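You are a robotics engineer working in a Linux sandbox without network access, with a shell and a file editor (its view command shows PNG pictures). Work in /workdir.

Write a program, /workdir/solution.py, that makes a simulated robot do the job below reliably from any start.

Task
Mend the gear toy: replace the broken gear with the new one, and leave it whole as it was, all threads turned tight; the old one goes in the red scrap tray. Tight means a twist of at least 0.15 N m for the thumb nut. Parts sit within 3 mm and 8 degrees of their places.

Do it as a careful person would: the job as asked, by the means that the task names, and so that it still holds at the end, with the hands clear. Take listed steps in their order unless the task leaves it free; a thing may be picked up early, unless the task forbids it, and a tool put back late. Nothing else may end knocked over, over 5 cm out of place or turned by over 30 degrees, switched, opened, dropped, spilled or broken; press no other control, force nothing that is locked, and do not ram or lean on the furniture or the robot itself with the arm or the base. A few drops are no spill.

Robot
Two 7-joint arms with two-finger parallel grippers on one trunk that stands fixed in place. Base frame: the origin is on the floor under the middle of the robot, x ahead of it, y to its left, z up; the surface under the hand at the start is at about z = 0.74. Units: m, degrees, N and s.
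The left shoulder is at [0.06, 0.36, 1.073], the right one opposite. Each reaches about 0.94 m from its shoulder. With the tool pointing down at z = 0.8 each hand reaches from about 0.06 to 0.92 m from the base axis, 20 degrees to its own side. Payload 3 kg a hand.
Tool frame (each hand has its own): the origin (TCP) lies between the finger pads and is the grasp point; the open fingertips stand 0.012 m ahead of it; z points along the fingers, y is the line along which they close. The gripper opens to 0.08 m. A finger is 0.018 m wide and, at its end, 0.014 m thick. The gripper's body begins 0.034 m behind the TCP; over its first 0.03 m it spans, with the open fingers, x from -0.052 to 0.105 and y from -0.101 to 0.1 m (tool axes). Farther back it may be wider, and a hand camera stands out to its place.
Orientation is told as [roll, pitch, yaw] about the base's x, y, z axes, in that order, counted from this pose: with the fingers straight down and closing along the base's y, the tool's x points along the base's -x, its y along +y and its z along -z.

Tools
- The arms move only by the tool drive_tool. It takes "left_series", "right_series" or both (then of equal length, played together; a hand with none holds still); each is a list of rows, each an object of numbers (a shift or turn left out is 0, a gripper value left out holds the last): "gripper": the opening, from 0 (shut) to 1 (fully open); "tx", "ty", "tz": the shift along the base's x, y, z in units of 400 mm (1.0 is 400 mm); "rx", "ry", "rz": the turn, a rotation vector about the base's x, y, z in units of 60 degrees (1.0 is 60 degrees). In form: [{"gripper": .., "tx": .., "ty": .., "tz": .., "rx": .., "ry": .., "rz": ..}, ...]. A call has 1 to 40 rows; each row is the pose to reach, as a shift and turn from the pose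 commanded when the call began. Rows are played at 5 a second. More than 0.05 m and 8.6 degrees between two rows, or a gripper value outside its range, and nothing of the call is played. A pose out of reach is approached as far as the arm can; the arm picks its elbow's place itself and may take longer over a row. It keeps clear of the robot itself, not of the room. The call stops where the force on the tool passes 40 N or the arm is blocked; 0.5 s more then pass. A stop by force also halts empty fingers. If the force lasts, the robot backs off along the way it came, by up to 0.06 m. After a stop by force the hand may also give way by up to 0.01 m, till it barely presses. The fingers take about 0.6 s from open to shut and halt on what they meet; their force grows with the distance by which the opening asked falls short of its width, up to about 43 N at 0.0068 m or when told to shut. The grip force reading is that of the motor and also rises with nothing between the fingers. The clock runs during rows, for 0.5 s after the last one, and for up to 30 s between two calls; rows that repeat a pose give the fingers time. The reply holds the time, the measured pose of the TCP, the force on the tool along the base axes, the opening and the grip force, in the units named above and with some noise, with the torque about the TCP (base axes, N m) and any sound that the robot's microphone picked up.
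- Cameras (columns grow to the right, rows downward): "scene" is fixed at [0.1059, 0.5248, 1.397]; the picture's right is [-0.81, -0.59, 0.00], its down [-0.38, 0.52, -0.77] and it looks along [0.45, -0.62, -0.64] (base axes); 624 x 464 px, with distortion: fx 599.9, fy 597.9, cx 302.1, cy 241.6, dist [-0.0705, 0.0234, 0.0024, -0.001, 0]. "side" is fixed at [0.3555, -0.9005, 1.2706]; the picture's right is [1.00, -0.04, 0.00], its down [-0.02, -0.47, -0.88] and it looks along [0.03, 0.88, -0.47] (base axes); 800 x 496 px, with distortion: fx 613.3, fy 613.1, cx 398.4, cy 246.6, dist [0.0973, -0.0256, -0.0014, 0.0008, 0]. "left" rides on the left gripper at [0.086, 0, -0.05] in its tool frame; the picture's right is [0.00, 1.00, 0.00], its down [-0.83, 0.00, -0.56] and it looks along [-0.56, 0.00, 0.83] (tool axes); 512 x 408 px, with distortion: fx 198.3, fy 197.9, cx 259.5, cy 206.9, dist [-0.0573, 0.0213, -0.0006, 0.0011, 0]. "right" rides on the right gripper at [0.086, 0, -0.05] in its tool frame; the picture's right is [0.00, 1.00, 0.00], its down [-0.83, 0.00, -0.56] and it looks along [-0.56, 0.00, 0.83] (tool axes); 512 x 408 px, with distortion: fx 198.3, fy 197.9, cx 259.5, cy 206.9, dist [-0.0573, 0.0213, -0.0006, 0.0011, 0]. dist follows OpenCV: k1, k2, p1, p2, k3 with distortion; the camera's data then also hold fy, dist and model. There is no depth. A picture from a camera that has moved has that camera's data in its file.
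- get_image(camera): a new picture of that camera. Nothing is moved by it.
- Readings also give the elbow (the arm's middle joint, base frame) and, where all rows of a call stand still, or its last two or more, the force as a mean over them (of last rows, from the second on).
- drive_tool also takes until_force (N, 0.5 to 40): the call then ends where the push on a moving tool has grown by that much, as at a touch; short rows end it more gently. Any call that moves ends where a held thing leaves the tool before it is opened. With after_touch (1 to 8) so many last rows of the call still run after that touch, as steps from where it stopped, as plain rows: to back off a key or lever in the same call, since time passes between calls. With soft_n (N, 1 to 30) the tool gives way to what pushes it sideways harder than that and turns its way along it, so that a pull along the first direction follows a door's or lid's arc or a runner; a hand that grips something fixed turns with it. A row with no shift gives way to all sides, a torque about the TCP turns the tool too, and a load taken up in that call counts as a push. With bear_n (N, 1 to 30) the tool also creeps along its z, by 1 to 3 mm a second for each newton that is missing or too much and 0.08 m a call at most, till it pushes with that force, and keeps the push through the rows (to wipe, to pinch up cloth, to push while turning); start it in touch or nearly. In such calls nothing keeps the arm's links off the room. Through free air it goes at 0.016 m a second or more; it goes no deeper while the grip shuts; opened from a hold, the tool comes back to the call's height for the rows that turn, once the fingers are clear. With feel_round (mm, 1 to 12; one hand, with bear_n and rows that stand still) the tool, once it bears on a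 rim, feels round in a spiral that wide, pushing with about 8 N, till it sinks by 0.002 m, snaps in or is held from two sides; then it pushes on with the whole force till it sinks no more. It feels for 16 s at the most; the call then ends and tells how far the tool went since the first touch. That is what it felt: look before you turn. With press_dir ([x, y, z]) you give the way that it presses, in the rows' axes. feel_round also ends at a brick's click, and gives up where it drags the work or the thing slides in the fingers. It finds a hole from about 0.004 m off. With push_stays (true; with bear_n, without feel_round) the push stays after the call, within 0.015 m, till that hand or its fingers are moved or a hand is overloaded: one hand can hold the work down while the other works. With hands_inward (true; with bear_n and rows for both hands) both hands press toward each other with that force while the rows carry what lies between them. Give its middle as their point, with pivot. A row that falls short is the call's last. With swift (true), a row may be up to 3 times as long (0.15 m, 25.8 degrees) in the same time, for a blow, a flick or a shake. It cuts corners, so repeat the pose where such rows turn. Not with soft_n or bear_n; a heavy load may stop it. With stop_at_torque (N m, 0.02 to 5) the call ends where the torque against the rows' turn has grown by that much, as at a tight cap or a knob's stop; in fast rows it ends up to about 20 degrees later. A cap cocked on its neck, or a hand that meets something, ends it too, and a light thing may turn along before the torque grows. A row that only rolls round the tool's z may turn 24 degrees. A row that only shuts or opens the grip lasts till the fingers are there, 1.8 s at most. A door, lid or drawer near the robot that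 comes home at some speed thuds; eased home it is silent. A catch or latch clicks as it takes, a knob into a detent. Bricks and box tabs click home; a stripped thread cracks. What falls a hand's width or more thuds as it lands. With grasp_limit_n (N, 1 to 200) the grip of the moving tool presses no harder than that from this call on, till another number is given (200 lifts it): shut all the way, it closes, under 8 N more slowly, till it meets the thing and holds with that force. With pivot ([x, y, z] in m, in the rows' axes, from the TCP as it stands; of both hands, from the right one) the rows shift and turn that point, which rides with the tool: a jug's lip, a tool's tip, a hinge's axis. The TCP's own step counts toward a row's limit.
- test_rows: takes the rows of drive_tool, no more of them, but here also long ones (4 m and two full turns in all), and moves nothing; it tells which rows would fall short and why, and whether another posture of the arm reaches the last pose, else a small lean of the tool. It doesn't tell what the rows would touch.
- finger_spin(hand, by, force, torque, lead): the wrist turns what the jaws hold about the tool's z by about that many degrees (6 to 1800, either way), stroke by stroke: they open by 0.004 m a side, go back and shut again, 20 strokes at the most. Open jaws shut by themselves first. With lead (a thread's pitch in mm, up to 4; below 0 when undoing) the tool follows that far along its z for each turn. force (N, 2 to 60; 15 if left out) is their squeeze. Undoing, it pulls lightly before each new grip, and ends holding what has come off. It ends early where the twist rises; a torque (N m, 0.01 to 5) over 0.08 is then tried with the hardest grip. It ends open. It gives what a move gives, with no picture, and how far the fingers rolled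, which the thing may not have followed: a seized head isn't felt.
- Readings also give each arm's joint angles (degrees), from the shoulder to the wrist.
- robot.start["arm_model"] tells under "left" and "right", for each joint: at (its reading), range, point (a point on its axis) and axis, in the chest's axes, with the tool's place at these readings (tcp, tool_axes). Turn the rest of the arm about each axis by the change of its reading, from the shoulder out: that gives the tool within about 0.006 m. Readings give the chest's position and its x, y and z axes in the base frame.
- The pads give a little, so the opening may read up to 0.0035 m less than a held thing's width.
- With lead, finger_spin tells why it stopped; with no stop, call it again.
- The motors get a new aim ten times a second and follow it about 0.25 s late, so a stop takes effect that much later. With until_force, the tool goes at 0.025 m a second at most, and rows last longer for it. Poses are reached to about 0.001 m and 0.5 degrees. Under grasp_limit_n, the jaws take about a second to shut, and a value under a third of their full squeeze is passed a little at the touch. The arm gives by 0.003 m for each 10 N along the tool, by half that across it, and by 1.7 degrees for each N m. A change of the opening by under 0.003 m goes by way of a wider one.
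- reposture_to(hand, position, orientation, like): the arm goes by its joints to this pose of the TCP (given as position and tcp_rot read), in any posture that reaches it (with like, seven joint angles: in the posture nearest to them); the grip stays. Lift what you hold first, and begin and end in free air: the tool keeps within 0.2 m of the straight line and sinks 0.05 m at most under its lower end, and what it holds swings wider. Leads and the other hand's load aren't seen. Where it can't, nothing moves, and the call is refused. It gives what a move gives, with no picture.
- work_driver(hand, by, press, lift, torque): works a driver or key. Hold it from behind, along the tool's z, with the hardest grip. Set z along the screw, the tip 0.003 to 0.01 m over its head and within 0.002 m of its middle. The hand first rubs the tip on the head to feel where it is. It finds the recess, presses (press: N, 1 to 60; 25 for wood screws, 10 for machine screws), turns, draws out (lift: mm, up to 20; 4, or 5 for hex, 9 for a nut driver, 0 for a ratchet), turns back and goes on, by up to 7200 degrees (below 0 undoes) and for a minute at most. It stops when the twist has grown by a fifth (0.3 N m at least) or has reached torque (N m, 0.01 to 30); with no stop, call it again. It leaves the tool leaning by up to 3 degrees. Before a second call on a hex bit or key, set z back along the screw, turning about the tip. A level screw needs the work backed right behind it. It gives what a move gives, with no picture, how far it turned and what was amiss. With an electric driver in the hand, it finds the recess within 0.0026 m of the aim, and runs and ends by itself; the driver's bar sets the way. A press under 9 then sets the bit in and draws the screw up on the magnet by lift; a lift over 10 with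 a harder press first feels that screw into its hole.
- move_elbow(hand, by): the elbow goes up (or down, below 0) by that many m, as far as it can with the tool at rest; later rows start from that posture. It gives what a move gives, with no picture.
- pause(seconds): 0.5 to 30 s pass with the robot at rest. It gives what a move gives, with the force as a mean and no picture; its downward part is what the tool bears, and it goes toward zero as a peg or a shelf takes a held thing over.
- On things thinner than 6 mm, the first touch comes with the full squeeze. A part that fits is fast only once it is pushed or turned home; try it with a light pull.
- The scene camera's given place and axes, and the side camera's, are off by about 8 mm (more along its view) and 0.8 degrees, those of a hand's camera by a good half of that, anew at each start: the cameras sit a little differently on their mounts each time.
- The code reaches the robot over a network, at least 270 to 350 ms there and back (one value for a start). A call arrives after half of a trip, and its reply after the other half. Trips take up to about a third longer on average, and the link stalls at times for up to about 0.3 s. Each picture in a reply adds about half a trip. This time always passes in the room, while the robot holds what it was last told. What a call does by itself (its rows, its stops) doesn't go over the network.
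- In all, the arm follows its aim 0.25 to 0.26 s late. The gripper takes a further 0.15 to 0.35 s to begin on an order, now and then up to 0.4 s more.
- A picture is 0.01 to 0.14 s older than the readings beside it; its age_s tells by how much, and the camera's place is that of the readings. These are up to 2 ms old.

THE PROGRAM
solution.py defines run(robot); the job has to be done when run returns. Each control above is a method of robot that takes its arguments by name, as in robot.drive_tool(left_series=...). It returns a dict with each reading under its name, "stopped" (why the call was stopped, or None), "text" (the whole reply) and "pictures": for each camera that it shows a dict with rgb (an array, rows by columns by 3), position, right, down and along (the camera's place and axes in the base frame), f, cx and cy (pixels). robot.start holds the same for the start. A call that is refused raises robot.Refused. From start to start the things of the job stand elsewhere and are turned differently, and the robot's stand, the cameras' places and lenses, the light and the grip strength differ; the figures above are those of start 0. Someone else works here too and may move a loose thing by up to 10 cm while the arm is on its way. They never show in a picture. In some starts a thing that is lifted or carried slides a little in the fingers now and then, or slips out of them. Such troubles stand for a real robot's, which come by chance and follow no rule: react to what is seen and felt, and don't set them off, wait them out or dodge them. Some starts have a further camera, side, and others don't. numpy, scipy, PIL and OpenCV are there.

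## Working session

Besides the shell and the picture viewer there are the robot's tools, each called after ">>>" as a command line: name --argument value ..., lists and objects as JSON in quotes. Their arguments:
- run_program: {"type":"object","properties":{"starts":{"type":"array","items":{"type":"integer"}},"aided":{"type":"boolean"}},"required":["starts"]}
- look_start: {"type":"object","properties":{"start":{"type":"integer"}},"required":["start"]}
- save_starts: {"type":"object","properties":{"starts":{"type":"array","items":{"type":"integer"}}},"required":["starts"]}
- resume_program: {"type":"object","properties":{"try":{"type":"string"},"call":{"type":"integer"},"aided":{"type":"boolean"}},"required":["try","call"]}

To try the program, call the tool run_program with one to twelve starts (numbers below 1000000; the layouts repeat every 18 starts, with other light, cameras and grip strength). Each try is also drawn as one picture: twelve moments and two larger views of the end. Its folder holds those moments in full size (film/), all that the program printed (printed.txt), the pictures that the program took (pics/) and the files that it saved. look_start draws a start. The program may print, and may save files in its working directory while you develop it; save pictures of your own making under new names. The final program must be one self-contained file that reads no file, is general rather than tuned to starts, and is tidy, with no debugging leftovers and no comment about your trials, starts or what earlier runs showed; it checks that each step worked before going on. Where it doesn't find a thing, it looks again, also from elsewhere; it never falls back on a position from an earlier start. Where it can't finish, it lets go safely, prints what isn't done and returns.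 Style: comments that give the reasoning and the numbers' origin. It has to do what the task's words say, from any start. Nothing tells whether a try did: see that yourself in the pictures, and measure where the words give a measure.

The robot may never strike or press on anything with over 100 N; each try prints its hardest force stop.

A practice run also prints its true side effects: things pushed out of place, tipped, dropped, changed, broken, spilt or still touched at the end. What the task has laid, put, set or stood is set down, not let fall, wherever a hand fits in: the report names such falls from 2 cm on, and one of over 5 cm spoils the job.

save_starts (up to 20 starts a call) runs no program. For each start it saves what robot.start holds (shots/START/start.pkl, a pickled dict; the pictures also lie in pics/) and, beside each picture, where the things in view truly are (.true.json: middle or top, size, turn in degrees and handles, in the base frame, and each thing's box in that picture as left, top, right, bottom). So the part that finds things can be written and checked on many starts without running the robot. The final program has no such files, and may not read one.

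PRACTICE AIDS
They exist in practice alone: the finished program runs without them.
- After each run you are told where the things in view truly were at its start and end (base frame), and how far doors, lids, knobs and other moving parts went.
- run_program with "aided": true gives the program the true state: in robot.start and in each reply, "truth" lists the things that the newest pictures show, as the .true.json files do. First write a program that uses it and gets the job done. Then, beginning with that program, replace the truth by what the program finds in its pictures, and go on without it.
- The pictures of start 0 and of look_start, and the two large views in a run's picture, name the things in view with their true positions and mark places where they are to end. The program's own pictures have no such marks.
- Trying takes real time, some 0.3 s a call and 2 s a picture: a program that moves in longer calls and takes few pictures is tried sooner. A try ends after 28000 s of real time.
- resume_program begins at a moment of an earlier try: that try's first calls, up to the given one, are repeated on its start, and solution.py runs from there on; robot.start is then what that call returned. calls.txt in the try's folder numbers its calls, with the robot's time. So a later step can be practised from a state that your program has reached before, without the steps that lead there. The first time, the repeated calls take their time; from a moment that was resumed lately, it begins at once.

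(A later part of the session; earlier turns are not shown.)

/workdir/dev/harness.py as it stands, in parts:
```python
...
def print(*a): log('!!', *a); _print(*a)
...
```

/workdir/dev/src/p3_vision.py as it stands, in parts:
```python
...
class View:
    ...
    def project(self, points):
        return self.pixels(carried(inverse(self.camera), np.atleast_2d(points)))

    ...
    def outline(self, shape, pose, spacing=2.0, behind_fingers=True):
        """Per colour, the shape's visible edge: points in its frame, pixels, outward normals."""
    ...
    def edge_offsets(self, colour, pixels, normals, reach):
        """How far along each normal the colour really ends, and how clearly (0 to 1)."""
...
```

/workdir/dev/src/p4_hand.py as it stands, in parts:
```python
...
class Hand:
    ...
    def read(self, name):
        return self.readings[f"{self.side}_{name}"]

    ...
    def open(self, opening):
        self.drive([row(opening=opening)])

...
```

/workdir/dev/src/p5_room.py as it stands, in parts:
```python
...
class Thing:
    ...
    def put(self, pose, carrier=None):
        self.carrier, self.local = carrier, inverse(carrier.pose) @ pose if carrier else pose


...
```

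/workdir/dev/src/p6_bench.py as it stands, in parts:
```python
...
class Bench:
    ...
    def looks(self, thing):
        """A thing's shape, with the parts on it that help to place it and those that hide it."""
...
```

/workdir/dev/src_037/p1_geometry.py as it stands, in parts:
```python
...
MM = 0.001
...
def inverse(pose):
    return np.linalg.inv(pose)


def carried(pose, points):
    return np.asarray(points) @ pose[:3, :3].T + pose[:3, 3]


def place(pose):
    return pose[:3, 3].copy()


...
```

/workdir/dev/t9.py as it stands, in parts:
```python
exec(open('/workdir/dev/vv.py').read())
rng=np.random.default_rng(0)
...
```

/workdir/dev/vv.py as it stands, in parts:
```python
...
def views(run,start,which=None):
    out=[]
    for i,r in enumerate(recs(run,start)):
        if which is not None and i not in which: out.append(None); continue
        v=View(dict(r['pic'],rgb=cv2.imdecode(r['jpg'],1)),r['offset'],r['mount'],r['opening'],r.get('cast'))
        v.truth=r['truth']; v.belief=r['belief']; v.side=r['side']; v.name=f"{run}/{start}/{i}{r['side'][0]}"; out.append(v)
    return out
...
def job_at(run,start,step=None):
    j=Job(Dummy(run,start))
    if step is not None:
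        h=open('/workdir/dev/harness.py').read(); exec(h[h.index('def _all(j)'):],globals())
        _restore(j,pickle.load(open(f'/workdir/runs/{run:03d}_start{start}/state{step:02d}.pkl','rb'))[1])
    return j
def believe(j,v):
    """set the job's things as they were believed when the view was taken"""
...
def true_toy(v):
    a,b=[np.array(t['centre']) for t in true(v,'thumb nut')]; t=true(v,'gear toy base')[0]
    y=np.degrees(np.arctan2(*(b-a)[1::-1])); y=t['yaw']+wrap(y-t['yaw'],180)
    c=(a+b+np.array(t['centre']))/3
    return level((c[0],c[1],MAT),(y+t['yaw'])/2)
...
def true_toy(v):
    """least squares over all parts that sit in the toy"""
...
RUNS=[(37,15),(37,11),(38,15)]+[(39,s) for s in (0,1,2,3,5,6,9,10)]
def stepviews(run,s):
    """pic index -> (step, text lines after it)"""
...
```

View /workdir/dev/a.png

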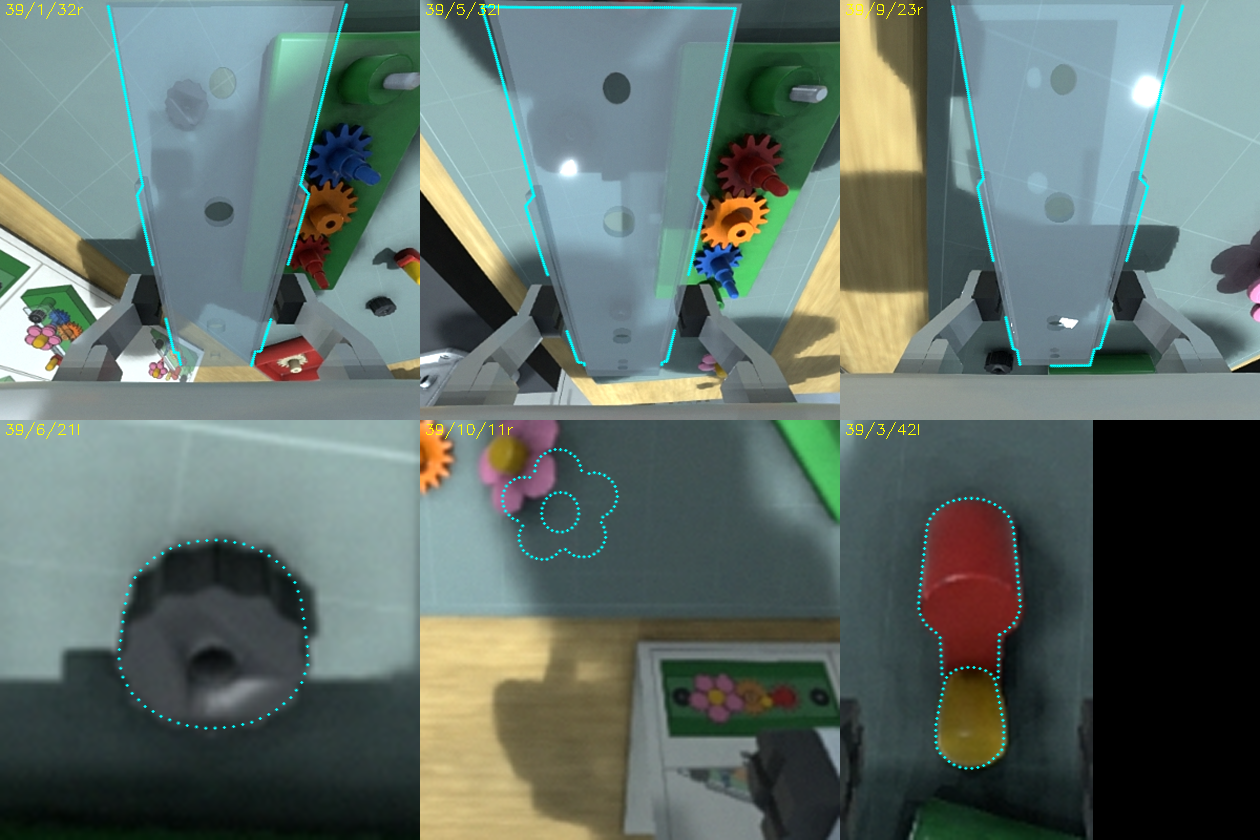

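```bash
cd /workdir; grep -B12 -A5 'hold cover share 0.53' runs/039_start2/log.txt | cut -c1-150 | sed 's/ j \[[^]]*\]//'; grep -h 'hold cover' runs/039_start*/log.txt | cut -c1-75
```

```text
#180 441s r x23 [0.4234, -0.5717, 0.9302] [-0.1, 0.2, 142.6] w 0.0417 F [0.5, 0.2, -0.6] Tz 0.04  
#181 447s l x24 [0.4063, -0.1468, 0.8468] [-0.1, 0.3, -87.6] w 0.07 F [-0.4, -0.1, 0.1] Tz 0.03  
#182 pic22 left
   measure toy True 0.95 (406.1 -146.9 749.0 y-87.4 t0.0) change (0.2 0.6 0.0 y0.5 t0.0) TRUE [0.406, -0.147] y-88.0 t0 z[0.749, 0.805]
#183 450s l x9 [0.405, -0.1469, 0.813] [0.0, -0.4, -87.6] w 0.07 F [-0.1, 0.5, 0.3] Tz 0.01 {'until_force': 6} 
#184 452s l x3 [0.4062, -0.1471, 0.8062] [0.0, 0.3, -87.6] w 0.07 F [0.1, -0.2, -0.4] Tz -0.02 {'until_force': 6} 
#185 453s l x2 [0.4061, -0.1471, 0.8045] [0.4, -0.1, -87.1] w 0.07 F [-0.9, 0.2, -0.4] Tz 0.01 {'until_force': 6} 
#186 454s l x2 [0.4058, -0.1471, 0.8037] [-0.4, -0.1, -87.6] w 0.07 F [0.7, -0.2, -0.8] Tz 0.0 {'until_force': 6} 
#187 456s l x2 [0.4058, -0.1471, 0.8037] [-0.3, -0.1, -87.6] w 0.0532 F [-0.06, 0.01, 0.05] Tz 0.02 {'grasp_limit_n': 25} 
#188 459s l x6 [0.4066, -0.1471, 0.8268] [-0.4, -0.1, -87.6] w 0.0532 F [0.4, -0.4, -1.3] Tz 0.0 {'until_force': 3} 
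#189 464s l x18 [0.3363, 0.1377, 0.7826] [-0.3, 0.1, -117.4] w 0.053 F [-0.4, 0.4, -0.7] Tz 0.0  
#190 pic23 left
   hold cover share 0.53 in tool [ 0.2 -0.  20.2] was [ 0.2  0.  13.7] turned [-0.   0.2  0.2] (336.3 138.0 762.4 y-117.4 t0.4) TRUE [0.337, 0.138] y-
#191 466s l x3 [0.3377, 0.1365, 0.7741] [-0.3, -0.4, -117.5] w 0.053 F [-0.1, 0.8, -0.7] Tz 0.0 {'until_force': 3} 
#192 468s l x12 [0.338, 0.1363, 0.7689] [-0.3, -0.4, -117.5] w 0.053 F [-0.1, -0.1, -0.9] Tz 0.02 {'until_force': 2} ["stopped in r
#193 470s l x1 [0.3379, 0.1363, 0.7689] [-0.3, -0.4, -117.5] w 0.0698 F [0.08, 0.2, -0.33] Tz -0.02  
#194 471s l x4 [0.3382, 0.1379, 0.8146] [-0.3, -0.4, -117.5] w 0.0698 F [0.1, 0.2, 0.4] Tz 0.01  
#195 pic24 left
   hold cover share 0.88 in tool [ 0.1 -0.  14.2] was [ 0.5  0.  13.4] turn
   hold cover share 0.49 in tool [-1.   0.1 14.8] was [-0.4  0.  14.3] turn
   hold cover share 0.18 in tool [ 0.5  0.  13.7] was [ 0.5  0.  13.7] turn
   hold cover share 0.07 in tool [-0.3  0.  13.7] was [-0.3  0.  13.7] turn
   hold cover share 0.53 in tool [ 0.2 -0.  20.2] was [ 0.2  0.  13.7] turn
   hold cover share 0.08 in tool [-0.2  0.  14.6] was [-0.2  0.  14.6] turn
   hold cover share 0.73 in tool [-0.1  0.  15. ] was [-0.6  0.  14. ] turn
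   hold cover share 0.42 in tool [-0.3  0.1 15. ] was [-0.5  0.  14.2] turn
   hold cover share 0.83 in tool [-0.4  0.1 14.2] was [-0.1  0.  13.4] turn
   hold cover share 0.48 in tool [ 0.5  0.  13.9] was [ 0.4  0.  13.1] turn
   hold cover share 0.34 in tool [ 1.9 -0.  14. ] was [-0.3  0.  13.1] turn
   hold cover share 0.09 in tool [-0.6  0.  13.2] was [-0.6  0.  13.2] turn
   hold cover share 0.71 in tool [-1.  -0.1 14.4] was [-0.2  0.  13.8] turn
   hold cover share 0.54 in tool [-0.5 -0.  13.9] was [-0.1  0.  13.2] turn
```

```bash
cd /workdir; cat > dev/t8.py <<'E'
exec(open('/workdir/dev/vv.py').read())
import collections
# residual of each base edge point against the true pose, by side and by the angle it is seen under
R=[]
for run,s in RUNS:
    sv=stepviews(run,s); use=[i for i,(st,t) in sv.items() if 'measure toy True' in t or (st==0 and i>1)]
    vs=views(run,s,use); j=job_at(37,15,1)
    Ts=[]
    for i in use:
        v=vs[i]; T=true_toy(v)
        if T is None: continue
        if sv[i][0]==0:
            j=job_at(run,s,1); v.mount=j.hands[v.side=='right'].mount; j.toy.put(T)
        else: believe(j,v); j.toy.put(T)
        for c,pts,px,n in v.outline(j.looks(j.toy),T,spacing=4):
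            if c!='green': continue
            o,cl=v.edge_offsets(c,px,n,4); cam=place(inverse(T)@v.camera)
            for side,(ax,sg,half) in enumerate(((0,-1,.1046),(0,1,.1046),(1,-1,.0496),(1,1,.0496))):
                m=(sg*pts[:,ax]>half-0.005)&(np.abs(pts[:,1-ax])<(.042,.097)[ax])&(cl>0.3)
                if m.sum()<6: continue
                dist=np.linalg.norm(pts[m]-cam,axis=1); P=pts[m]; d=np.zeros(3); d[ax]=sg*MM
                per=((v.project(carried(T,P+d))-px[m])*n[m]).sum(1)
                ang=np.degrees(np.arctan2(sg*cam[ax]-half,cam[2]-0.01))
                R.append((side,ang,np.median(o[m]),np.median(o[m]/np.abs(per)),np.median(dist)))
R=np.array(R); np.save('dev/baseres.npy',R)
for a in range(-70,50,10):
    print(a,' | '.join('%5.2fpx %5.2fmm sd%.2f n%3d'%(np.median(R[m,2]),np.median(R[m,3]),1.5*np.median(abs(R[m,3]-np.median(R[m,3]))),m.sum()) if m.sum()>1 else ' '*27 for m in [(R[:,0]==k)&(R[:,1]>=a)&(R[:,1]<a+10) for k in range(4)]))
E
time python3 dev/t8.py
```

```text
-70                             |                             |                             |                            
-60 -0.34px -0.61mm sd0.50 n 10 | -0.32px -0.59mm sd0.59 n  4 |                             |                            
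-50 -0.59px -0.70mm sd0.14 n  5 |  0.19px  0.23mm sd0.34 n  3 | -0.48px -0.39mm sd0.14 n  6 | -0.74px -0.60mm sd1.02 n  2
-40 -0.30px -0.31mm sd0.49 n  6 | -0.28px -0.32mm sd0.57 n  7 |  0.07px  0.10mm sd0.38 n  8 | -0.31px -0.28mm sd0.40 n 15
-30  0.11px  0.12mm sd0.08 n  6 |  0.15px  0.12mm sd0.36 n  8 | -0.10px -0.08mm sd0.41 n 56 |  0.02px  0.02mm sd0.51 n 53
-20  0.06px  0.06mm sd0.40 n  8 | -0.03px -0.01mm sd0.38 n  7 | -0.16px -0.15mm sd0.28 n 82 |  0.01px  0.01mm sd0.40 n 84
-10  0.28px  0.23mm sd0.43 n 22 | -0.19px -0.06mm sd0.28 n 49 | -0.35px -0.32mm sd0.41 n 26 | -0.12px -0.10mm sd0.31 n 20
0 -1.43px -1.04mm sd0.29 n 25 | -1.06px -0.82mm sd0.41 n 24 | -1.34px -1.19mm sd0.55 n 15 | -1.02px -0.90mm sd0.40 n 15
10  0.30px  0.15mm sd0.44 n 10 | -0.02px -0.01mm sd0.37 n 10 | -2.17px -1.93mm sd0.40 n  5 | -1.55px -1.46mm sd0.11 n  4
20 -0.01px -0.01mm sd0.15 n  7 | -0.40px -0.35mm sd0.32 n  8 |                             |                            
30                             |                             |                             |                            
40                             |                             |                             |                            
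real	0m28.368s
user	0m27.965s
sys	0m0.480s
```

```bash
cd /workdir; wc -l dev/src/*.py; cat dev/src/p1_geometry.py dev/src/p2_shapes.py
```

```text
   87 dev/src/p1_geometry.py
   99 dev/src/p2_shapes.py
  339 dev/src/p3_vision.py
  175 dev/src/p4_hand.py
  115 dev/src/p5_room.py
  382 dev/src/p6_bench.py
  350 dev/src/p7_job.py
 1547 total
import functools
import itertools

import cv2
import numpy as np
from scipy.spatial import ConvexHull, cKDTree
from scipy.spatial.transform import Rotation

# ---------------------------------------------------------------------------
# Poses. A pose is a 4 x 4 matrix; lengths are in m and angles in degrees.
# ---------------------------------------------------------------------------

MM = 0.001
FINGERS_DOWN = np.diag([-1.0, 1.0, -1.0, 1.0])  # the tool at roll, pitch and yaw 0


def shift(x=0.0, y=0.0, z=0.0):
    pose = np.eye(4)
    pose[:3, 3] = x, y, z
    return pose


def turn(x=0.0, y=0.0, z=0.0):
    """The pose turned by this rotation vector."""
    pose = np.eye(4)
    pose[:3, :3] = Rotation.from_rotvec([x, y, z], degrees=True).as_matrix()
    return pose


def inverse(pose):
    return np.linalg.inv(pose)


def carried(pose, points):
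    return np.asarray(points) @ pose[:3, :3].T + pose[:3, 3]


def place(pose):
    return pose[:3, 3].copy()


def heading(pose):
    """The direction of the pose's x axis, seen from above."""
    return float(np.degrees(np.arctan2(pose[1, 0], pose[0, 0])))


def tilt(pose):
    return float(np.degrees(np.arccos(np.clip(pose[2, 2], -1, 1))))


def turn_between(start, end):
    """The rotation vector, in base axes, that takes one pose to the other."""
    return Rotation.from_matrix(end[:3, :3] @ start[:3, :3].T).as_rotvec(degrees=True)


def wrap(angle, period=360.0):
    return (angle + period / 2) % period - period / 2


def level(point, yaw):
    return shift(*point) @ turn(z=yaw)


def raised(pose, height):
    return shift(z=height) @ pose


def spun(pose, angle):
    """The pose turned about the vertical through its own origin."""
    return level(place(pose), angle) @ shift(*-place(pose)) @ pose


def apart(first, second):
    """The distance of two poses, seen from above."""
    return float(np.linalg.norm(first[:2, 3] - second[:2, 3]))


def tool_pose(point, yaw, lean=0.0):
    """Fingers down at a point; with lean > 0 the hand's back leans to its camera's side."""
    return level(point, yaw) @ turn(y=-lean) @ FINGERS_DOWN


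def tool_yaw(pose):
    """Taken from the closing line, which a lean leaves alone."""
    return float(np.degrees(np.arctan2(-pose[0, 1], pose[1, 1])))


# ---------------------------------------------------------------------------
# The things, as unions of convex solids. Sizes are in mm, measured in pictures
# and between the fingers. Each thing's origin is the middle of its underside.
# The toy's x runs from the crank's end to the flower's end.
# ---------------------------------------------------------------------------

def ring(radius, z, x=0.0, y=0.0, corners=24):
    angle = np.arange(corners) * 2 * np.pi / corners
    return np.c_[x + radius * np.cos(angle), y + radius * np.sin(angle), np.full(corners, z)]


def lathe(profile, x=0.0, y=0.0):
    """A round solid from pairs of radius and height."""
    return np.vstack([ring(radius, z, x, y) for radius, z in profile]) * MM


def rod(radius, bottom, top, x=0.0, y=0.0):
    return lathe([(radius, bottom), (radius, top)], x, y)


def block(xs, ys, zs):
    return np.array(list(itertools.product(xs, ys, zs))) * MM


def slab(length, width, corner, profile):
    """A plate with round corners; the profile gives pairs of inset and height."""
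    return np.vstack([lathe([(corner - inset, z) for inset, z in profile],
                            i * (length / 2 - corner), j * (width / 2 - corner))
                      for i in (-1, 1) for j in (-1, 1)])


def ellipsoid(radii, centre):
    steps = np.radians(np.arange(-90, 91, 22.5))
    ball = np.vstack([ring(np.cos(a), np.sin(a), corners=16) for a in steps])
    return (ball * radii + centre) * MM


def around(solid, count):
    return [carried(turn(z=360 * k / count), solid) for k in range(count)]


def toothed(count, root, tip, half_widths):
    """A gear's disc with one tooth along x; the widths are at its root, middle and tip."""
    radii = (root - 1, (root + tip) / 2, tip)
    tooth = np.vstack([block([r], [-half, half], [0, 5.6]) for r, half in zip(radii, half_widths)])
    return [rod(root, 0, 5.6)] + around(tooth, count)


def moved(shape, pose, colour=True):
    """The shape at another pose; without colour it only hides what is behind it."""
    return [(name if colour else None, [carried(pose, solid) for solid in solids])
            for name, solids in shape]


def small_gear(colour):
    return [(colour, toothed(12, 14.6, 20.2, (2.27, 2.12, 1.05))
             + [rod(6.3, 0, 21), rod(5.1, 0, 29), lathe([(3.5, 0), (3.5, 38.4), (2.5, 39.4)])])]


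def big_gear(colour):
    return [(colour, toothed(16, 20.1, 26.3, (2.24, 1.61, 0.72)) + [rod(8.6, 0, 20)])]


# A shape lists (colour, solids) from the bottom up, so that later ones hide earlier ones.
BASE = [("green", [slab(209.3, 99.2, 3.8, [(1.1, -0.3), (0, 2.4), (0, 14), (1.1, 16.7),
                                           (3.8, 17.8)])]),
        (None, [solid for x in (-84, 84) for solid in (rod(9, 17, 41, x), rod(3, 41, 56, x))])]
COVER = [("clear", [block([-100, 100], [-27, 27], [0, 4])]
          + [block([-55, 55], [side * 24.5, side * 27], [0, 11]) for side in (-1, 1)])]
NUT = [("black", [lathe([(9.5, 0.4), (12.65, 3), (12.65, 13.2)])])]
CRANK = [("red", [rod(10.7, 0.4, 25.6), block([0, 31.4], [-6.5, 6.5], [20.5, 25])]),
         ("yellow", [lathe([(6, 25.5), (7.45, 37), (7.15, 41.5), (5, 44)], 25)])]
FLOWER = [("pink", [rod(7, 0, 21)] + around(ellipsoid([13.2, 13.6, 4.7], [21.5, 0, 21]), 5)),
          ("yellow", [lathe([(10.4, 23.2), (10.6, 31.6), (10.3, 35.4), (8.4, 37.6)])])]
TRAY = [("red", [block([-58, 58], [-48, 48], [0, 4])]
         + [block([-58, 58], [side * 46, side * 49], [0, 24]) for side in (-1, 1)]
         + [block([side * 56, side * 59], [-48, 48], [0, 24]) for side in (-1, 1)])]


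def pads(opening):
    """The black finger pads in the tool frame: a block each, with a round boss inside."""
    half = opening / MM / 2
    boss = lathe([(6.4, half), (7.5, half + 1.85)], y=6)[:, [0, 2, 1]]
    pad = block([-10.7, 8.4], [half + 0.85, half + 9.45], [-4.2, 9.95])
    return [("black", [solid * [1, side, 1] for solid in (pad, boss) for side in (-1, 1)])]


def finger_solids(opening):
    """Pads and links in the tool frame, a little larger than they are."""
    half = opening / MM / 2
    solids = []
    for side in (-1, 1):
        pad = block([-10, 10], [side * (half - 0.5), side * (half + 16)], [-12, 13.5])
        link = np.vstack([block([-11, 11], [side * (half + 4), side * (half + 17)], [-4]),
                          block([-20, 20], [side * (half + 10), side * (half + 50)], [-34])])
        solids += [pad, link]
    return solids
```

```bash
cd /workdir; cat dev/src/p3_vision.py
```

```text
# ---------------------------------------------------------------------------
# Seeing: a thing is found by its colour, and its outline is then fitted to
# the edges in the picture.
# ---------------------------------------------------------------------------

# The hand camera in the tool frame, as the task gives it; its columns are right, down, along.
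NOMINAL_MOUNT = shift(0.086, 0, -0.05) @ np.array(
    [[0, -0.8268, -0.5625, 0], [1, 0, 0, 0], [0, -0.5625, 0.8268, 0], [0, 0, 0, 1]])

# Hues as (log red/green, log blue/green), which shadows hardly change, and their spread.
# Each picture's colour cast is first taken out by giving the mat its usual hue.
MAT_HUE = np.array([-0.19, 0.01])
HUES = {"green": (-0.70, -0.55, 0.28), "red": (1.05, -0.05, 0.40), "orange": (0.65, -1.15, 0.36),
        "pink": (0.45, 0.27, 0.24), "yellow": (0.25, -1.25, 0.30), "blue": (-0.70, 0.80, 0.45),
        "cream": (0.0, -0.13, 0.12), "wood": (0.17, -0.50, 0.17), "mat": (*MAT_HUE, 0.075),
        "clear": (-0.17, 0.11, 0.065), "black": (-0.10, 0.12, 0.095)}

# Maps of the table from above cover all that the hands can reach on it.
CELL = 2.5 * MM
CELLS = np.dstack(np.meshgrid(np.arange(0.15, 0.95, CELL), np.arange(-0.8, 0.65, CELL),
                              indexing="ij"))


def cells_near(pose, radius):
    return np.linalg.norm(CELLS - place(pose)[:2], axis=2) < radius


def cells_of(points):
    """The indices of the cells under these points."""
    indices = np.round((points[..., :2] - CELLS[0, 0]) / CELL).astype(int)
    return tuple(np.moveaxis(np.clip(indices, 0, np.array(CELLS.shape[:2]) - 1), -1, 0))


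def distances_to(mask):
    return cv2.distanceTransform(np.uint8(mask == 0), cv2.DIST_L2, 5) * CELL


def hues(rgb, blur):
    logs = np.log(cv2.GaussianBlur(rgb, (0, 0), blur) + 4)
    return logs[..., ::2] - logs[..., 1:2]


class View:
    """One picture of a hand camera, with the tool's pose when it was taken."""

    HAND_ROW = 352  # the gripper's body fills the rows from here on

    def __init__(self, picture, offset, mount, opening, cast):
        camera = np.eye(4)
        camera[:3, :3] = np.transpose([picture["right"], picture["down"], picture["along"]])
        camera[:3, :3] = Rotation.from_matrix(camera[:3, :3]).as_matrix()
        camera[:3, 3] = np.asarray(picture["position"]) - offset
        self.tool = camera @ inverse(NOMINAL_MOUNT)
        self.mount = mount
        self.opening = opening
        self.focal = np.array([picture["f"], picture.get("fy", picture["f"])])
        self.centre = np.array([picture["cx"], picture["cy"]])
        self.dist = np.array(picture.get("dist", np.zeros(5)), float)
        self.raw = np.asarray(picture["rgb"], np.float32)
        self.balance(cast)

    def balance(self, usual):
        """Take out the colour cast: the commonest hue near the mat's is made equal to it.

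        Once the camera's usual cast is known, the search keeps near it, as the floor's hue
        is only 0.1 off the mat's.
        """
        centre, width = (np.zeros(2), 0.15) if usual is None else (usual, 0.06)
        near = hues(self.raw, 1.5)[:self.HAND_ROW:3, ::3].reshape(-1, 2) - MAT_HUE - centre
        counts, edges, _ = np.histogram2d(*near.T, bins=40, range=[[-width, width]] * 2)
        counts = cv2.GaussianBlur(counts, (0, 0), 0.25 / width)
        peak = np.array(np.unravel_index(counts.argmax(), counts.shape))
        self.cast = centre + (edges[peak] + width / 40) * (0 < peak.min() and peak.max() < 39)
        self.rgb = self.raw * np.exp(-np.float32([self.cast[0], 0, self.cast[1]]))
        self.maps = {}

    @property
    def camera(self):
        return self.tool @ self.mount

    def pixels(self, points):
        """Where points that are given in the camera's frame show."""
        x, y = (points[:, :2] / np.maximum(points[:, 2:], 0.005)).T
        k1, k2, p1, p2, k3 = self.dist
        r2 = np.minimum(x * x + y * y, 4)  # the lens formula only holds within the picture
        radial = 1 + r2 * (k1 + r2 * (k2 + r2 * k3))
        bent = np.c_[x * radial + 2 * p1 * x * y + p2 * (r2 + 2 * x * x),
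                     y * radial + 2 * p2 * x * y + p1 * (r2 + 2 * y * y)]
        return bent * self.focal + self.centre

    def project(self, points):
        return self.pixels(carried(inverse(self.camera), np.atleast_2d(points)))

    def inside(self, pixels, margin=4):
        return ((pixels >= margin).all(1) & (pixels[:, 0] < self.rgb.shape[1] - margin)
                & (pixels[:, 1] < self.HAND_ROW - margin))

    def likeness(self, colour):
        """For each pixel, from 0 to 1, how much it looks like this colour."""
        if colour not in self.maps:
            red, blue, spread = HUES[colour]
            # A hue that differs only faintly from its neighbours needs more smoothing.
            away = ((hues(self.rgb, 0.6 if spread > 0.1 else 1.2) - [red, blue]) ** 2).sum(2)
            self.maps[colour] = np.float32(1 / (1 + (away / spread ** 2) ** 2))
        return self.maps[colour]

    def covered(self, solids):
        """The pixels that these solids, given in the base frame, and the hand itself cover."""
        mask = np.zeros(self.rgb.shape[:2], np.uint8)
        mask[self.HAND_ROW:] = 1
        fingers = [carried(self.tool, solid) for solid in finger_solids(self.opening)]
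        for solid in list(solids) + fingers:
            points = carried(inverse(self.camera), solid)
            if points[:, 2].max() > 0.02:
                corners = np.clip(self.pixels(self.rim(points, 4)), -2000, 2000)
                cv2.fillPoly(mask, [np.round(corners).astype(np.int32)], 1)
        return cv2.dilate(mask, np.ones((5, 5), np.uint8)) > 0

    def from_above(self, colour, height, hidden, cells):
        """The likeness to a colour for each cell at this height; nan where it isn't seen."""
        points = np.dstack([cells, np.full(cells.shape[:2], height)]).reshape(-1, 3)
        pixels = np.float32(self.project(points).reshape(cells.shape))
        like = np.where(self.covered(hidden), np.float32("nan"), self.likeness(colour))
        return cv2.remap(like, np.clip(pixels, -9, 999), None, cv2.INTER_LINEAR,
                         borderValue=float("nan"))

    def rim(self, points, spacing):
        """Points along the outline of one convex solid; all in the camera's frame."""
        if points[:, 2].min() < 0.005:
            points = np.c_[points[:, :2], np.maximum(points[:, 2], 0.005)]
        flat = (points[:, :2] / points[:, 2:] * self.focal).astype(np.float32)
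        order = cv2.convexHull(flat, returnPoints=False)[:, 0]
        order = np.append(order, order[0])
        way = np.r_[0, np.cumsum(np.linalg.norm(np.diff(flat[order], axis=0), axis=1))]
        at = np.linspace(0, way[-1], int(np.clip(way[-1] / spacing, 8, 1500)), endpoint=False)
        # Equal steps in the picture are equal steps of point / depth and of 1 / depth.
        ends = np.c_[points[order, :2], np.ones(len(order))] / points[order, 2:]
        steps = np.transpose([np.interp(at, way, column) for column in ends.T])
        return np.c_[steps[:, :2], np.ones(len(at))] / steps[:, 2:]

    def outline(self, shape, pose, spacing=2.0, behind_fingers=True):
        """Per colour, the shape's visible edge: points in its frame, pixels, outward normals."""
        to_camera = inverse(self.camera) @ pose
        layers = [(colour, [carried(to_camera, solid) for solid in solids])
                  for colour, solids in shape]
        if behind_fingers:
            layers.append((None, [carried(inverse(self.mount), solid)
                                  for solid in finger_solids(self.opening)]))
        height, width = self.rgb.shape[:2]
        ranks = np.zeros((2 * height, 2 * width), np.uint8)
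        rims = []
        for rank, (colour, solids) in enumerate(layers, 1):
            for solid in solids:
                if solid[:, 2].max() < 0.02:
                    continue
                points = self.rim(solid, spacing)
                pixels = self.pixels(points)
                corners = np.round(np.clip(pixels, -2000, 2000) * 32).astype(np.int32)
                cv2.fillPoly(ranks, [corners], rank, shift=4)
                if colour:
                    along = np.roll(pixels, -1, 0) - np.roll(pixels, 1, 0)
                    normals = along[:, ::-1] * [1, -1]
                    normals /= np.linalg.norm(normals, axis=1, keepdims=True) + 1e-9
                    rims.append((rank, np.c_[points, pixels, normals][self.inside(pixels)]))
        edges = []
        for rank, (colour, _) in enumerate(layers, 1):
            rows = [part for owner, part in rims if owner == rank and len(part)]
            if not rows:
                continue
            rows = np.vstack(rows)
            at = [ranks[tuple(np.round(2 * (rows[:, 3:5] + step * rows[:, 5:])).astype(int).T[::-1])]
                  for step in (-1.0, 1.0, 2.5)]
            rows = rows[(at[0] == rank) & (at[1] < rank) & (at[2] < rank)]
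            if len(rows):
                edges.append((colour, carried(inverse(to_camera), rows[:, :3]),
                              rows[:, 3:5], rows[:, 5:]))
        return edges

    def edge_offsets(self, colour, pixels, normals, reach):
        """How far along each normal the colour really ends, and how clearly (0 to 1)."""
        steps = np.arange(-reach - 4, reach + 4.1, 0.5)
        grid = (pixels[:, None] + steps[:, None] * normals[:, None]).astype(np.float32)
        like, rgb = (cv2.remap(image, grid[..., 0], grid[..., 1], cv2.INTER_LINEAR,
                               borderMode=cv2.BORDER_REPLICATE)
                     for image in (self.likeness(colour), self.rgb))
        if colour == "black":
            # Its unlit sides have no hue to speak of, so each halving of the light counts too.
            like = 0.4 * like - 0.7 * np.log2(rgb.mean(2) + 4)
        middle = np.arange(8, len(steps) - 8)
        drop = sum(like[:, middle - k] - like[:, middle + k] for k in (2, 3, 4)) / 3
        best = np.argmax(drop * (1 - 0.3 * (steps[middle] / reach) ** 2), axis=1)
        each = np.arange(len(pixels))
        near = rgb[each[:, None], middle[best][:, None] + np.arange(-8, 9)]
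        if colour == "black":
            amount = -near.sum(2)
        else:
            # Blur mixes colours linearly. The part of the inner colour that the outer one
            # lacks therefore falls fastest at the true edge, whatever the shadows there.
            inner, outer = near[:, 3:6].mean(1), near[:, 12:15].mean(1) + 1
            outer /= np.linalg.norm(outer, axis=1, keepdims=True)
            own = inner - outer * (inner * outer).sum(1, keepdims=True)
            amount = np.einsum("ijk,ik->ij", near, own)
        slope = amount[:, :-2] - amount[:, 2:]
        slope = slope[:, :-2] + 2 * slope[:, 1:-1] + slope[:, 2:]
        peak = 3 + np.argmax(slope[:, 3:10], axis=1)
        before, top, after = (slope[each, peak + k] for k in (-1, 0, 1))
        fine = np.clip((after - before) / np.maximum(4 * top - 2 * before - 2 * after, 1e-6), -1, 1)
        return steps[middle[best]] + 0.5 * (peak - 6 + fine), np.clip(drop[each, best], 0, 1)


def nudged(pose, change):
    """The pose moved in its own frame by a shift in mm and a turn in degrees."""
    return pose @ shift(*change[:3] * MM) @ turn(*change[3:6])


ON_SURFACE = (30, 30, 0, 0, 0, 30)  # spread in mm and degrees of a thing that can only slide
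MOUNT_SPREAD = (4, 4, 4, 0.5, 0.5, 0.5)  # the task's figures for a hand camera


def fit(views, shape, pose, spread=ON_SURFACE, reaches=(8, 5, 3, 2), calibrate=False):
    """Fit a shape's pose to the edges in the views, looking for them within ever fewer pixels.

    With calibrate, the camera's mount is fitted too, and the finger pads then count as well.
    Gives the pose and the share of the outline that lies on a clear edge.
    """
    spread = np.array(tuple(spread) + (MOUNT_SPREAD if calibrate else (0,) * 6), float)
    free = np.flatnonzero(spread)
    change = np.zeros(12)
    if calibrate:
        known = inverse(NOMINAL_MOUNT) @ views[0].mount
        change[6:] = np.r_[place(known) / MM, turn_between(np.eye(4), known)]
    for reach in reaches:
        found = []
        for view in views:
            edges = [(False, *edge) for edge in view.outline(shape, nudged(pose, change))]
            if calibrate and reach <= 5:
                edges += [(True, *edge) for edge in
                          view.outline(pads(view.opening), view.tool, behind_fingers=False)]
            for own, colour, points, pixels, normals in edges:
                offsets, clearness = view.edge_offsets(colour, pixels, normals, reach)
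                found.append((view, own, points, pixels + offsets[:, None] * normals, normals,
                              clearness))
        if sum(len(edge[2]) for edge in found) < 12:
            return pose, 0.0
        clear = np.clip((np.concatenate([edge[-1] for edge in found]) - 0.1) / 0.25, 0, 1)

        def misses(trial):
            lengths = []
            for view, own, points, seen, normals, _ in found:
                mount = nudged(NOMINAL_MOUNT, trial[6:]) if calibrate else view.mount
                frame = inverse(view.tool @ mount) @ (view.tool if own else nudged(pose, trial))
                lengths.append(((view.pixels(carried(frame, points)) - seen) * normals).sum(1))
            return np.concatenate(lengths)

        miss = misses(change)
        slopes = np.transpose([(misses(change + 0.01 * np.eye(12)[k]) - miss) / 0.01 for k in free])
        step = np.zeros(len(free))
        for width in (0.6, 0.4, 0.3, 0.25, 0.25):
            left = miss + slopes @ step
            weights = clear / (1 + (left / (width * reach)) ** 2) ** 2
            weighted = slopes.T * weights
            step = -np.linalg.solve(weighted @ slopes + np.diag(spread[free] ** -2.0),
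                                    weighted @ miss + change[free] / spread[free] ** 2)
        change[free] += step
        if calibrate:
            for view in views:
                view.mount = nudged(NOMINAL_MOUNT, change[6:])
    # Each of the first two freedoms is judged by the edges that face its way: the long sides
    # of a thing still fit when it has been pushed along them.
    facing = slopes[:, :2] ** 2 / (np.sum(slopes[:, :2] ** 2, axis=1, keepdims=True) + 1e-9)
    good = clear * (np.abs(miss + slopes @ step) < 1.0)
    return nudged(pose, change), float(np.min(good @ facing / (facing.sum(0) + 2)))


def settle(view, shape, pose, spread):
    """Fit until the pose stays, and give (share, pose); a fit that wanders on has found nothing."""
    for _ in range(4):
        last = pose
        pose, share = fit([view], shape, last, spread)
        if np.linalg.norm(place(pose) - place(last)) < 2.5 * MM and (
                np.linalg.norm(turn_between(last, pose)) < 4):
            return share, pose
    return 0.0, pose


def from_above(views, colour, height, hidden, cells=CELLS):
    """The mean likeness over the views that see each cell; nan where none does."""
    maps = np.array([view.from_above(colour, height, hidden, cells) for view in views])
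    count = np.isfinite(maps).sum(0)
    return np.where(count > 0, np.nansum(maps, 0) / np.maximum(count, 1), np.nan)


def footprint(solids, size):
    """The cells that the solids cover from above, in a square round the origin."""
    mask = np.zeros((size, size), np.uint8)
    for solid in solids:
        corners = np.round((solid[:, 1::-1] / CELL + size // 2) * 16).astype(np.int32)
        cv2.fillConvexPoly(mask, cv2.convexHull(corners), 1, shift=4)
    return mask


def likely_poses(views, shape, rest, period, area, hidden, count=3):
    """Where within an area a shape's colours match best, as (score, pose), the best first.

    rest is the shape's pose but for a shift along the table and a turn about the vertical.
    """
    posed = moved(shape, rest)
    size = 2 * int(max(np.hypot(*solid[:, :2].T).max()
                       for _, solids in posed for solid in solids) / CELL) + 11
    window = tuple(slice(max(at.min() - size // 2, 0), at.max() + size // 2)
                   for at in np.nonzero(area))
    cells, area = CELLS[window], area[window]
    maps = [colour and np.float32(np.nan_to_num(
        from_above(views, colour, np.vstack(solids)[:, 2].mean(), hidden, cells), nan=0.1))
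        for colour, solids in posed]
    yaws = np.linspace(0, period, int(np.ceil(period / 10)), endpoint=False)
    scores = np.zeros((len(yaws), *area.shape), np.float32)
    for score, yaw in zip(scores, yaws):
        masks = [footprint(solids, size) for _, solids in moved(posed, turn(z=yaw))]
        total = 0
        for k, like in enumerate(maps):
            inner = masks[k] > sum(masks[k + 1:])
            if like is None or not inner.any():
                continue
            # A colour has to be there within its outline and missing in a band round it.
            band = cv2.dilate(masks[k], np.ones((9, 9), np.uint8)) > masks[k]
            weight = np.sqrt(inner.sum())
            score += weight * cv2.filter2D(like, -1, inner / inner.sum() - band / band.sum())
            total += weight
        score *= area / total
    found = []
    for _ in range(count):
        k, i, j = np.unravel_index(scores.argmax(), scores.shape)
        found.append((float(scores[k, i, j]), level((*cells[i, j], 0), yaws[k]) @ rest))
        similar = np.abs(wrap(yaws - yaws[k], period)) < 25
        scores[similar, max(i - 8, 0):i + 9, max(j - 8, 0):j + 9] = 0
    return found
```

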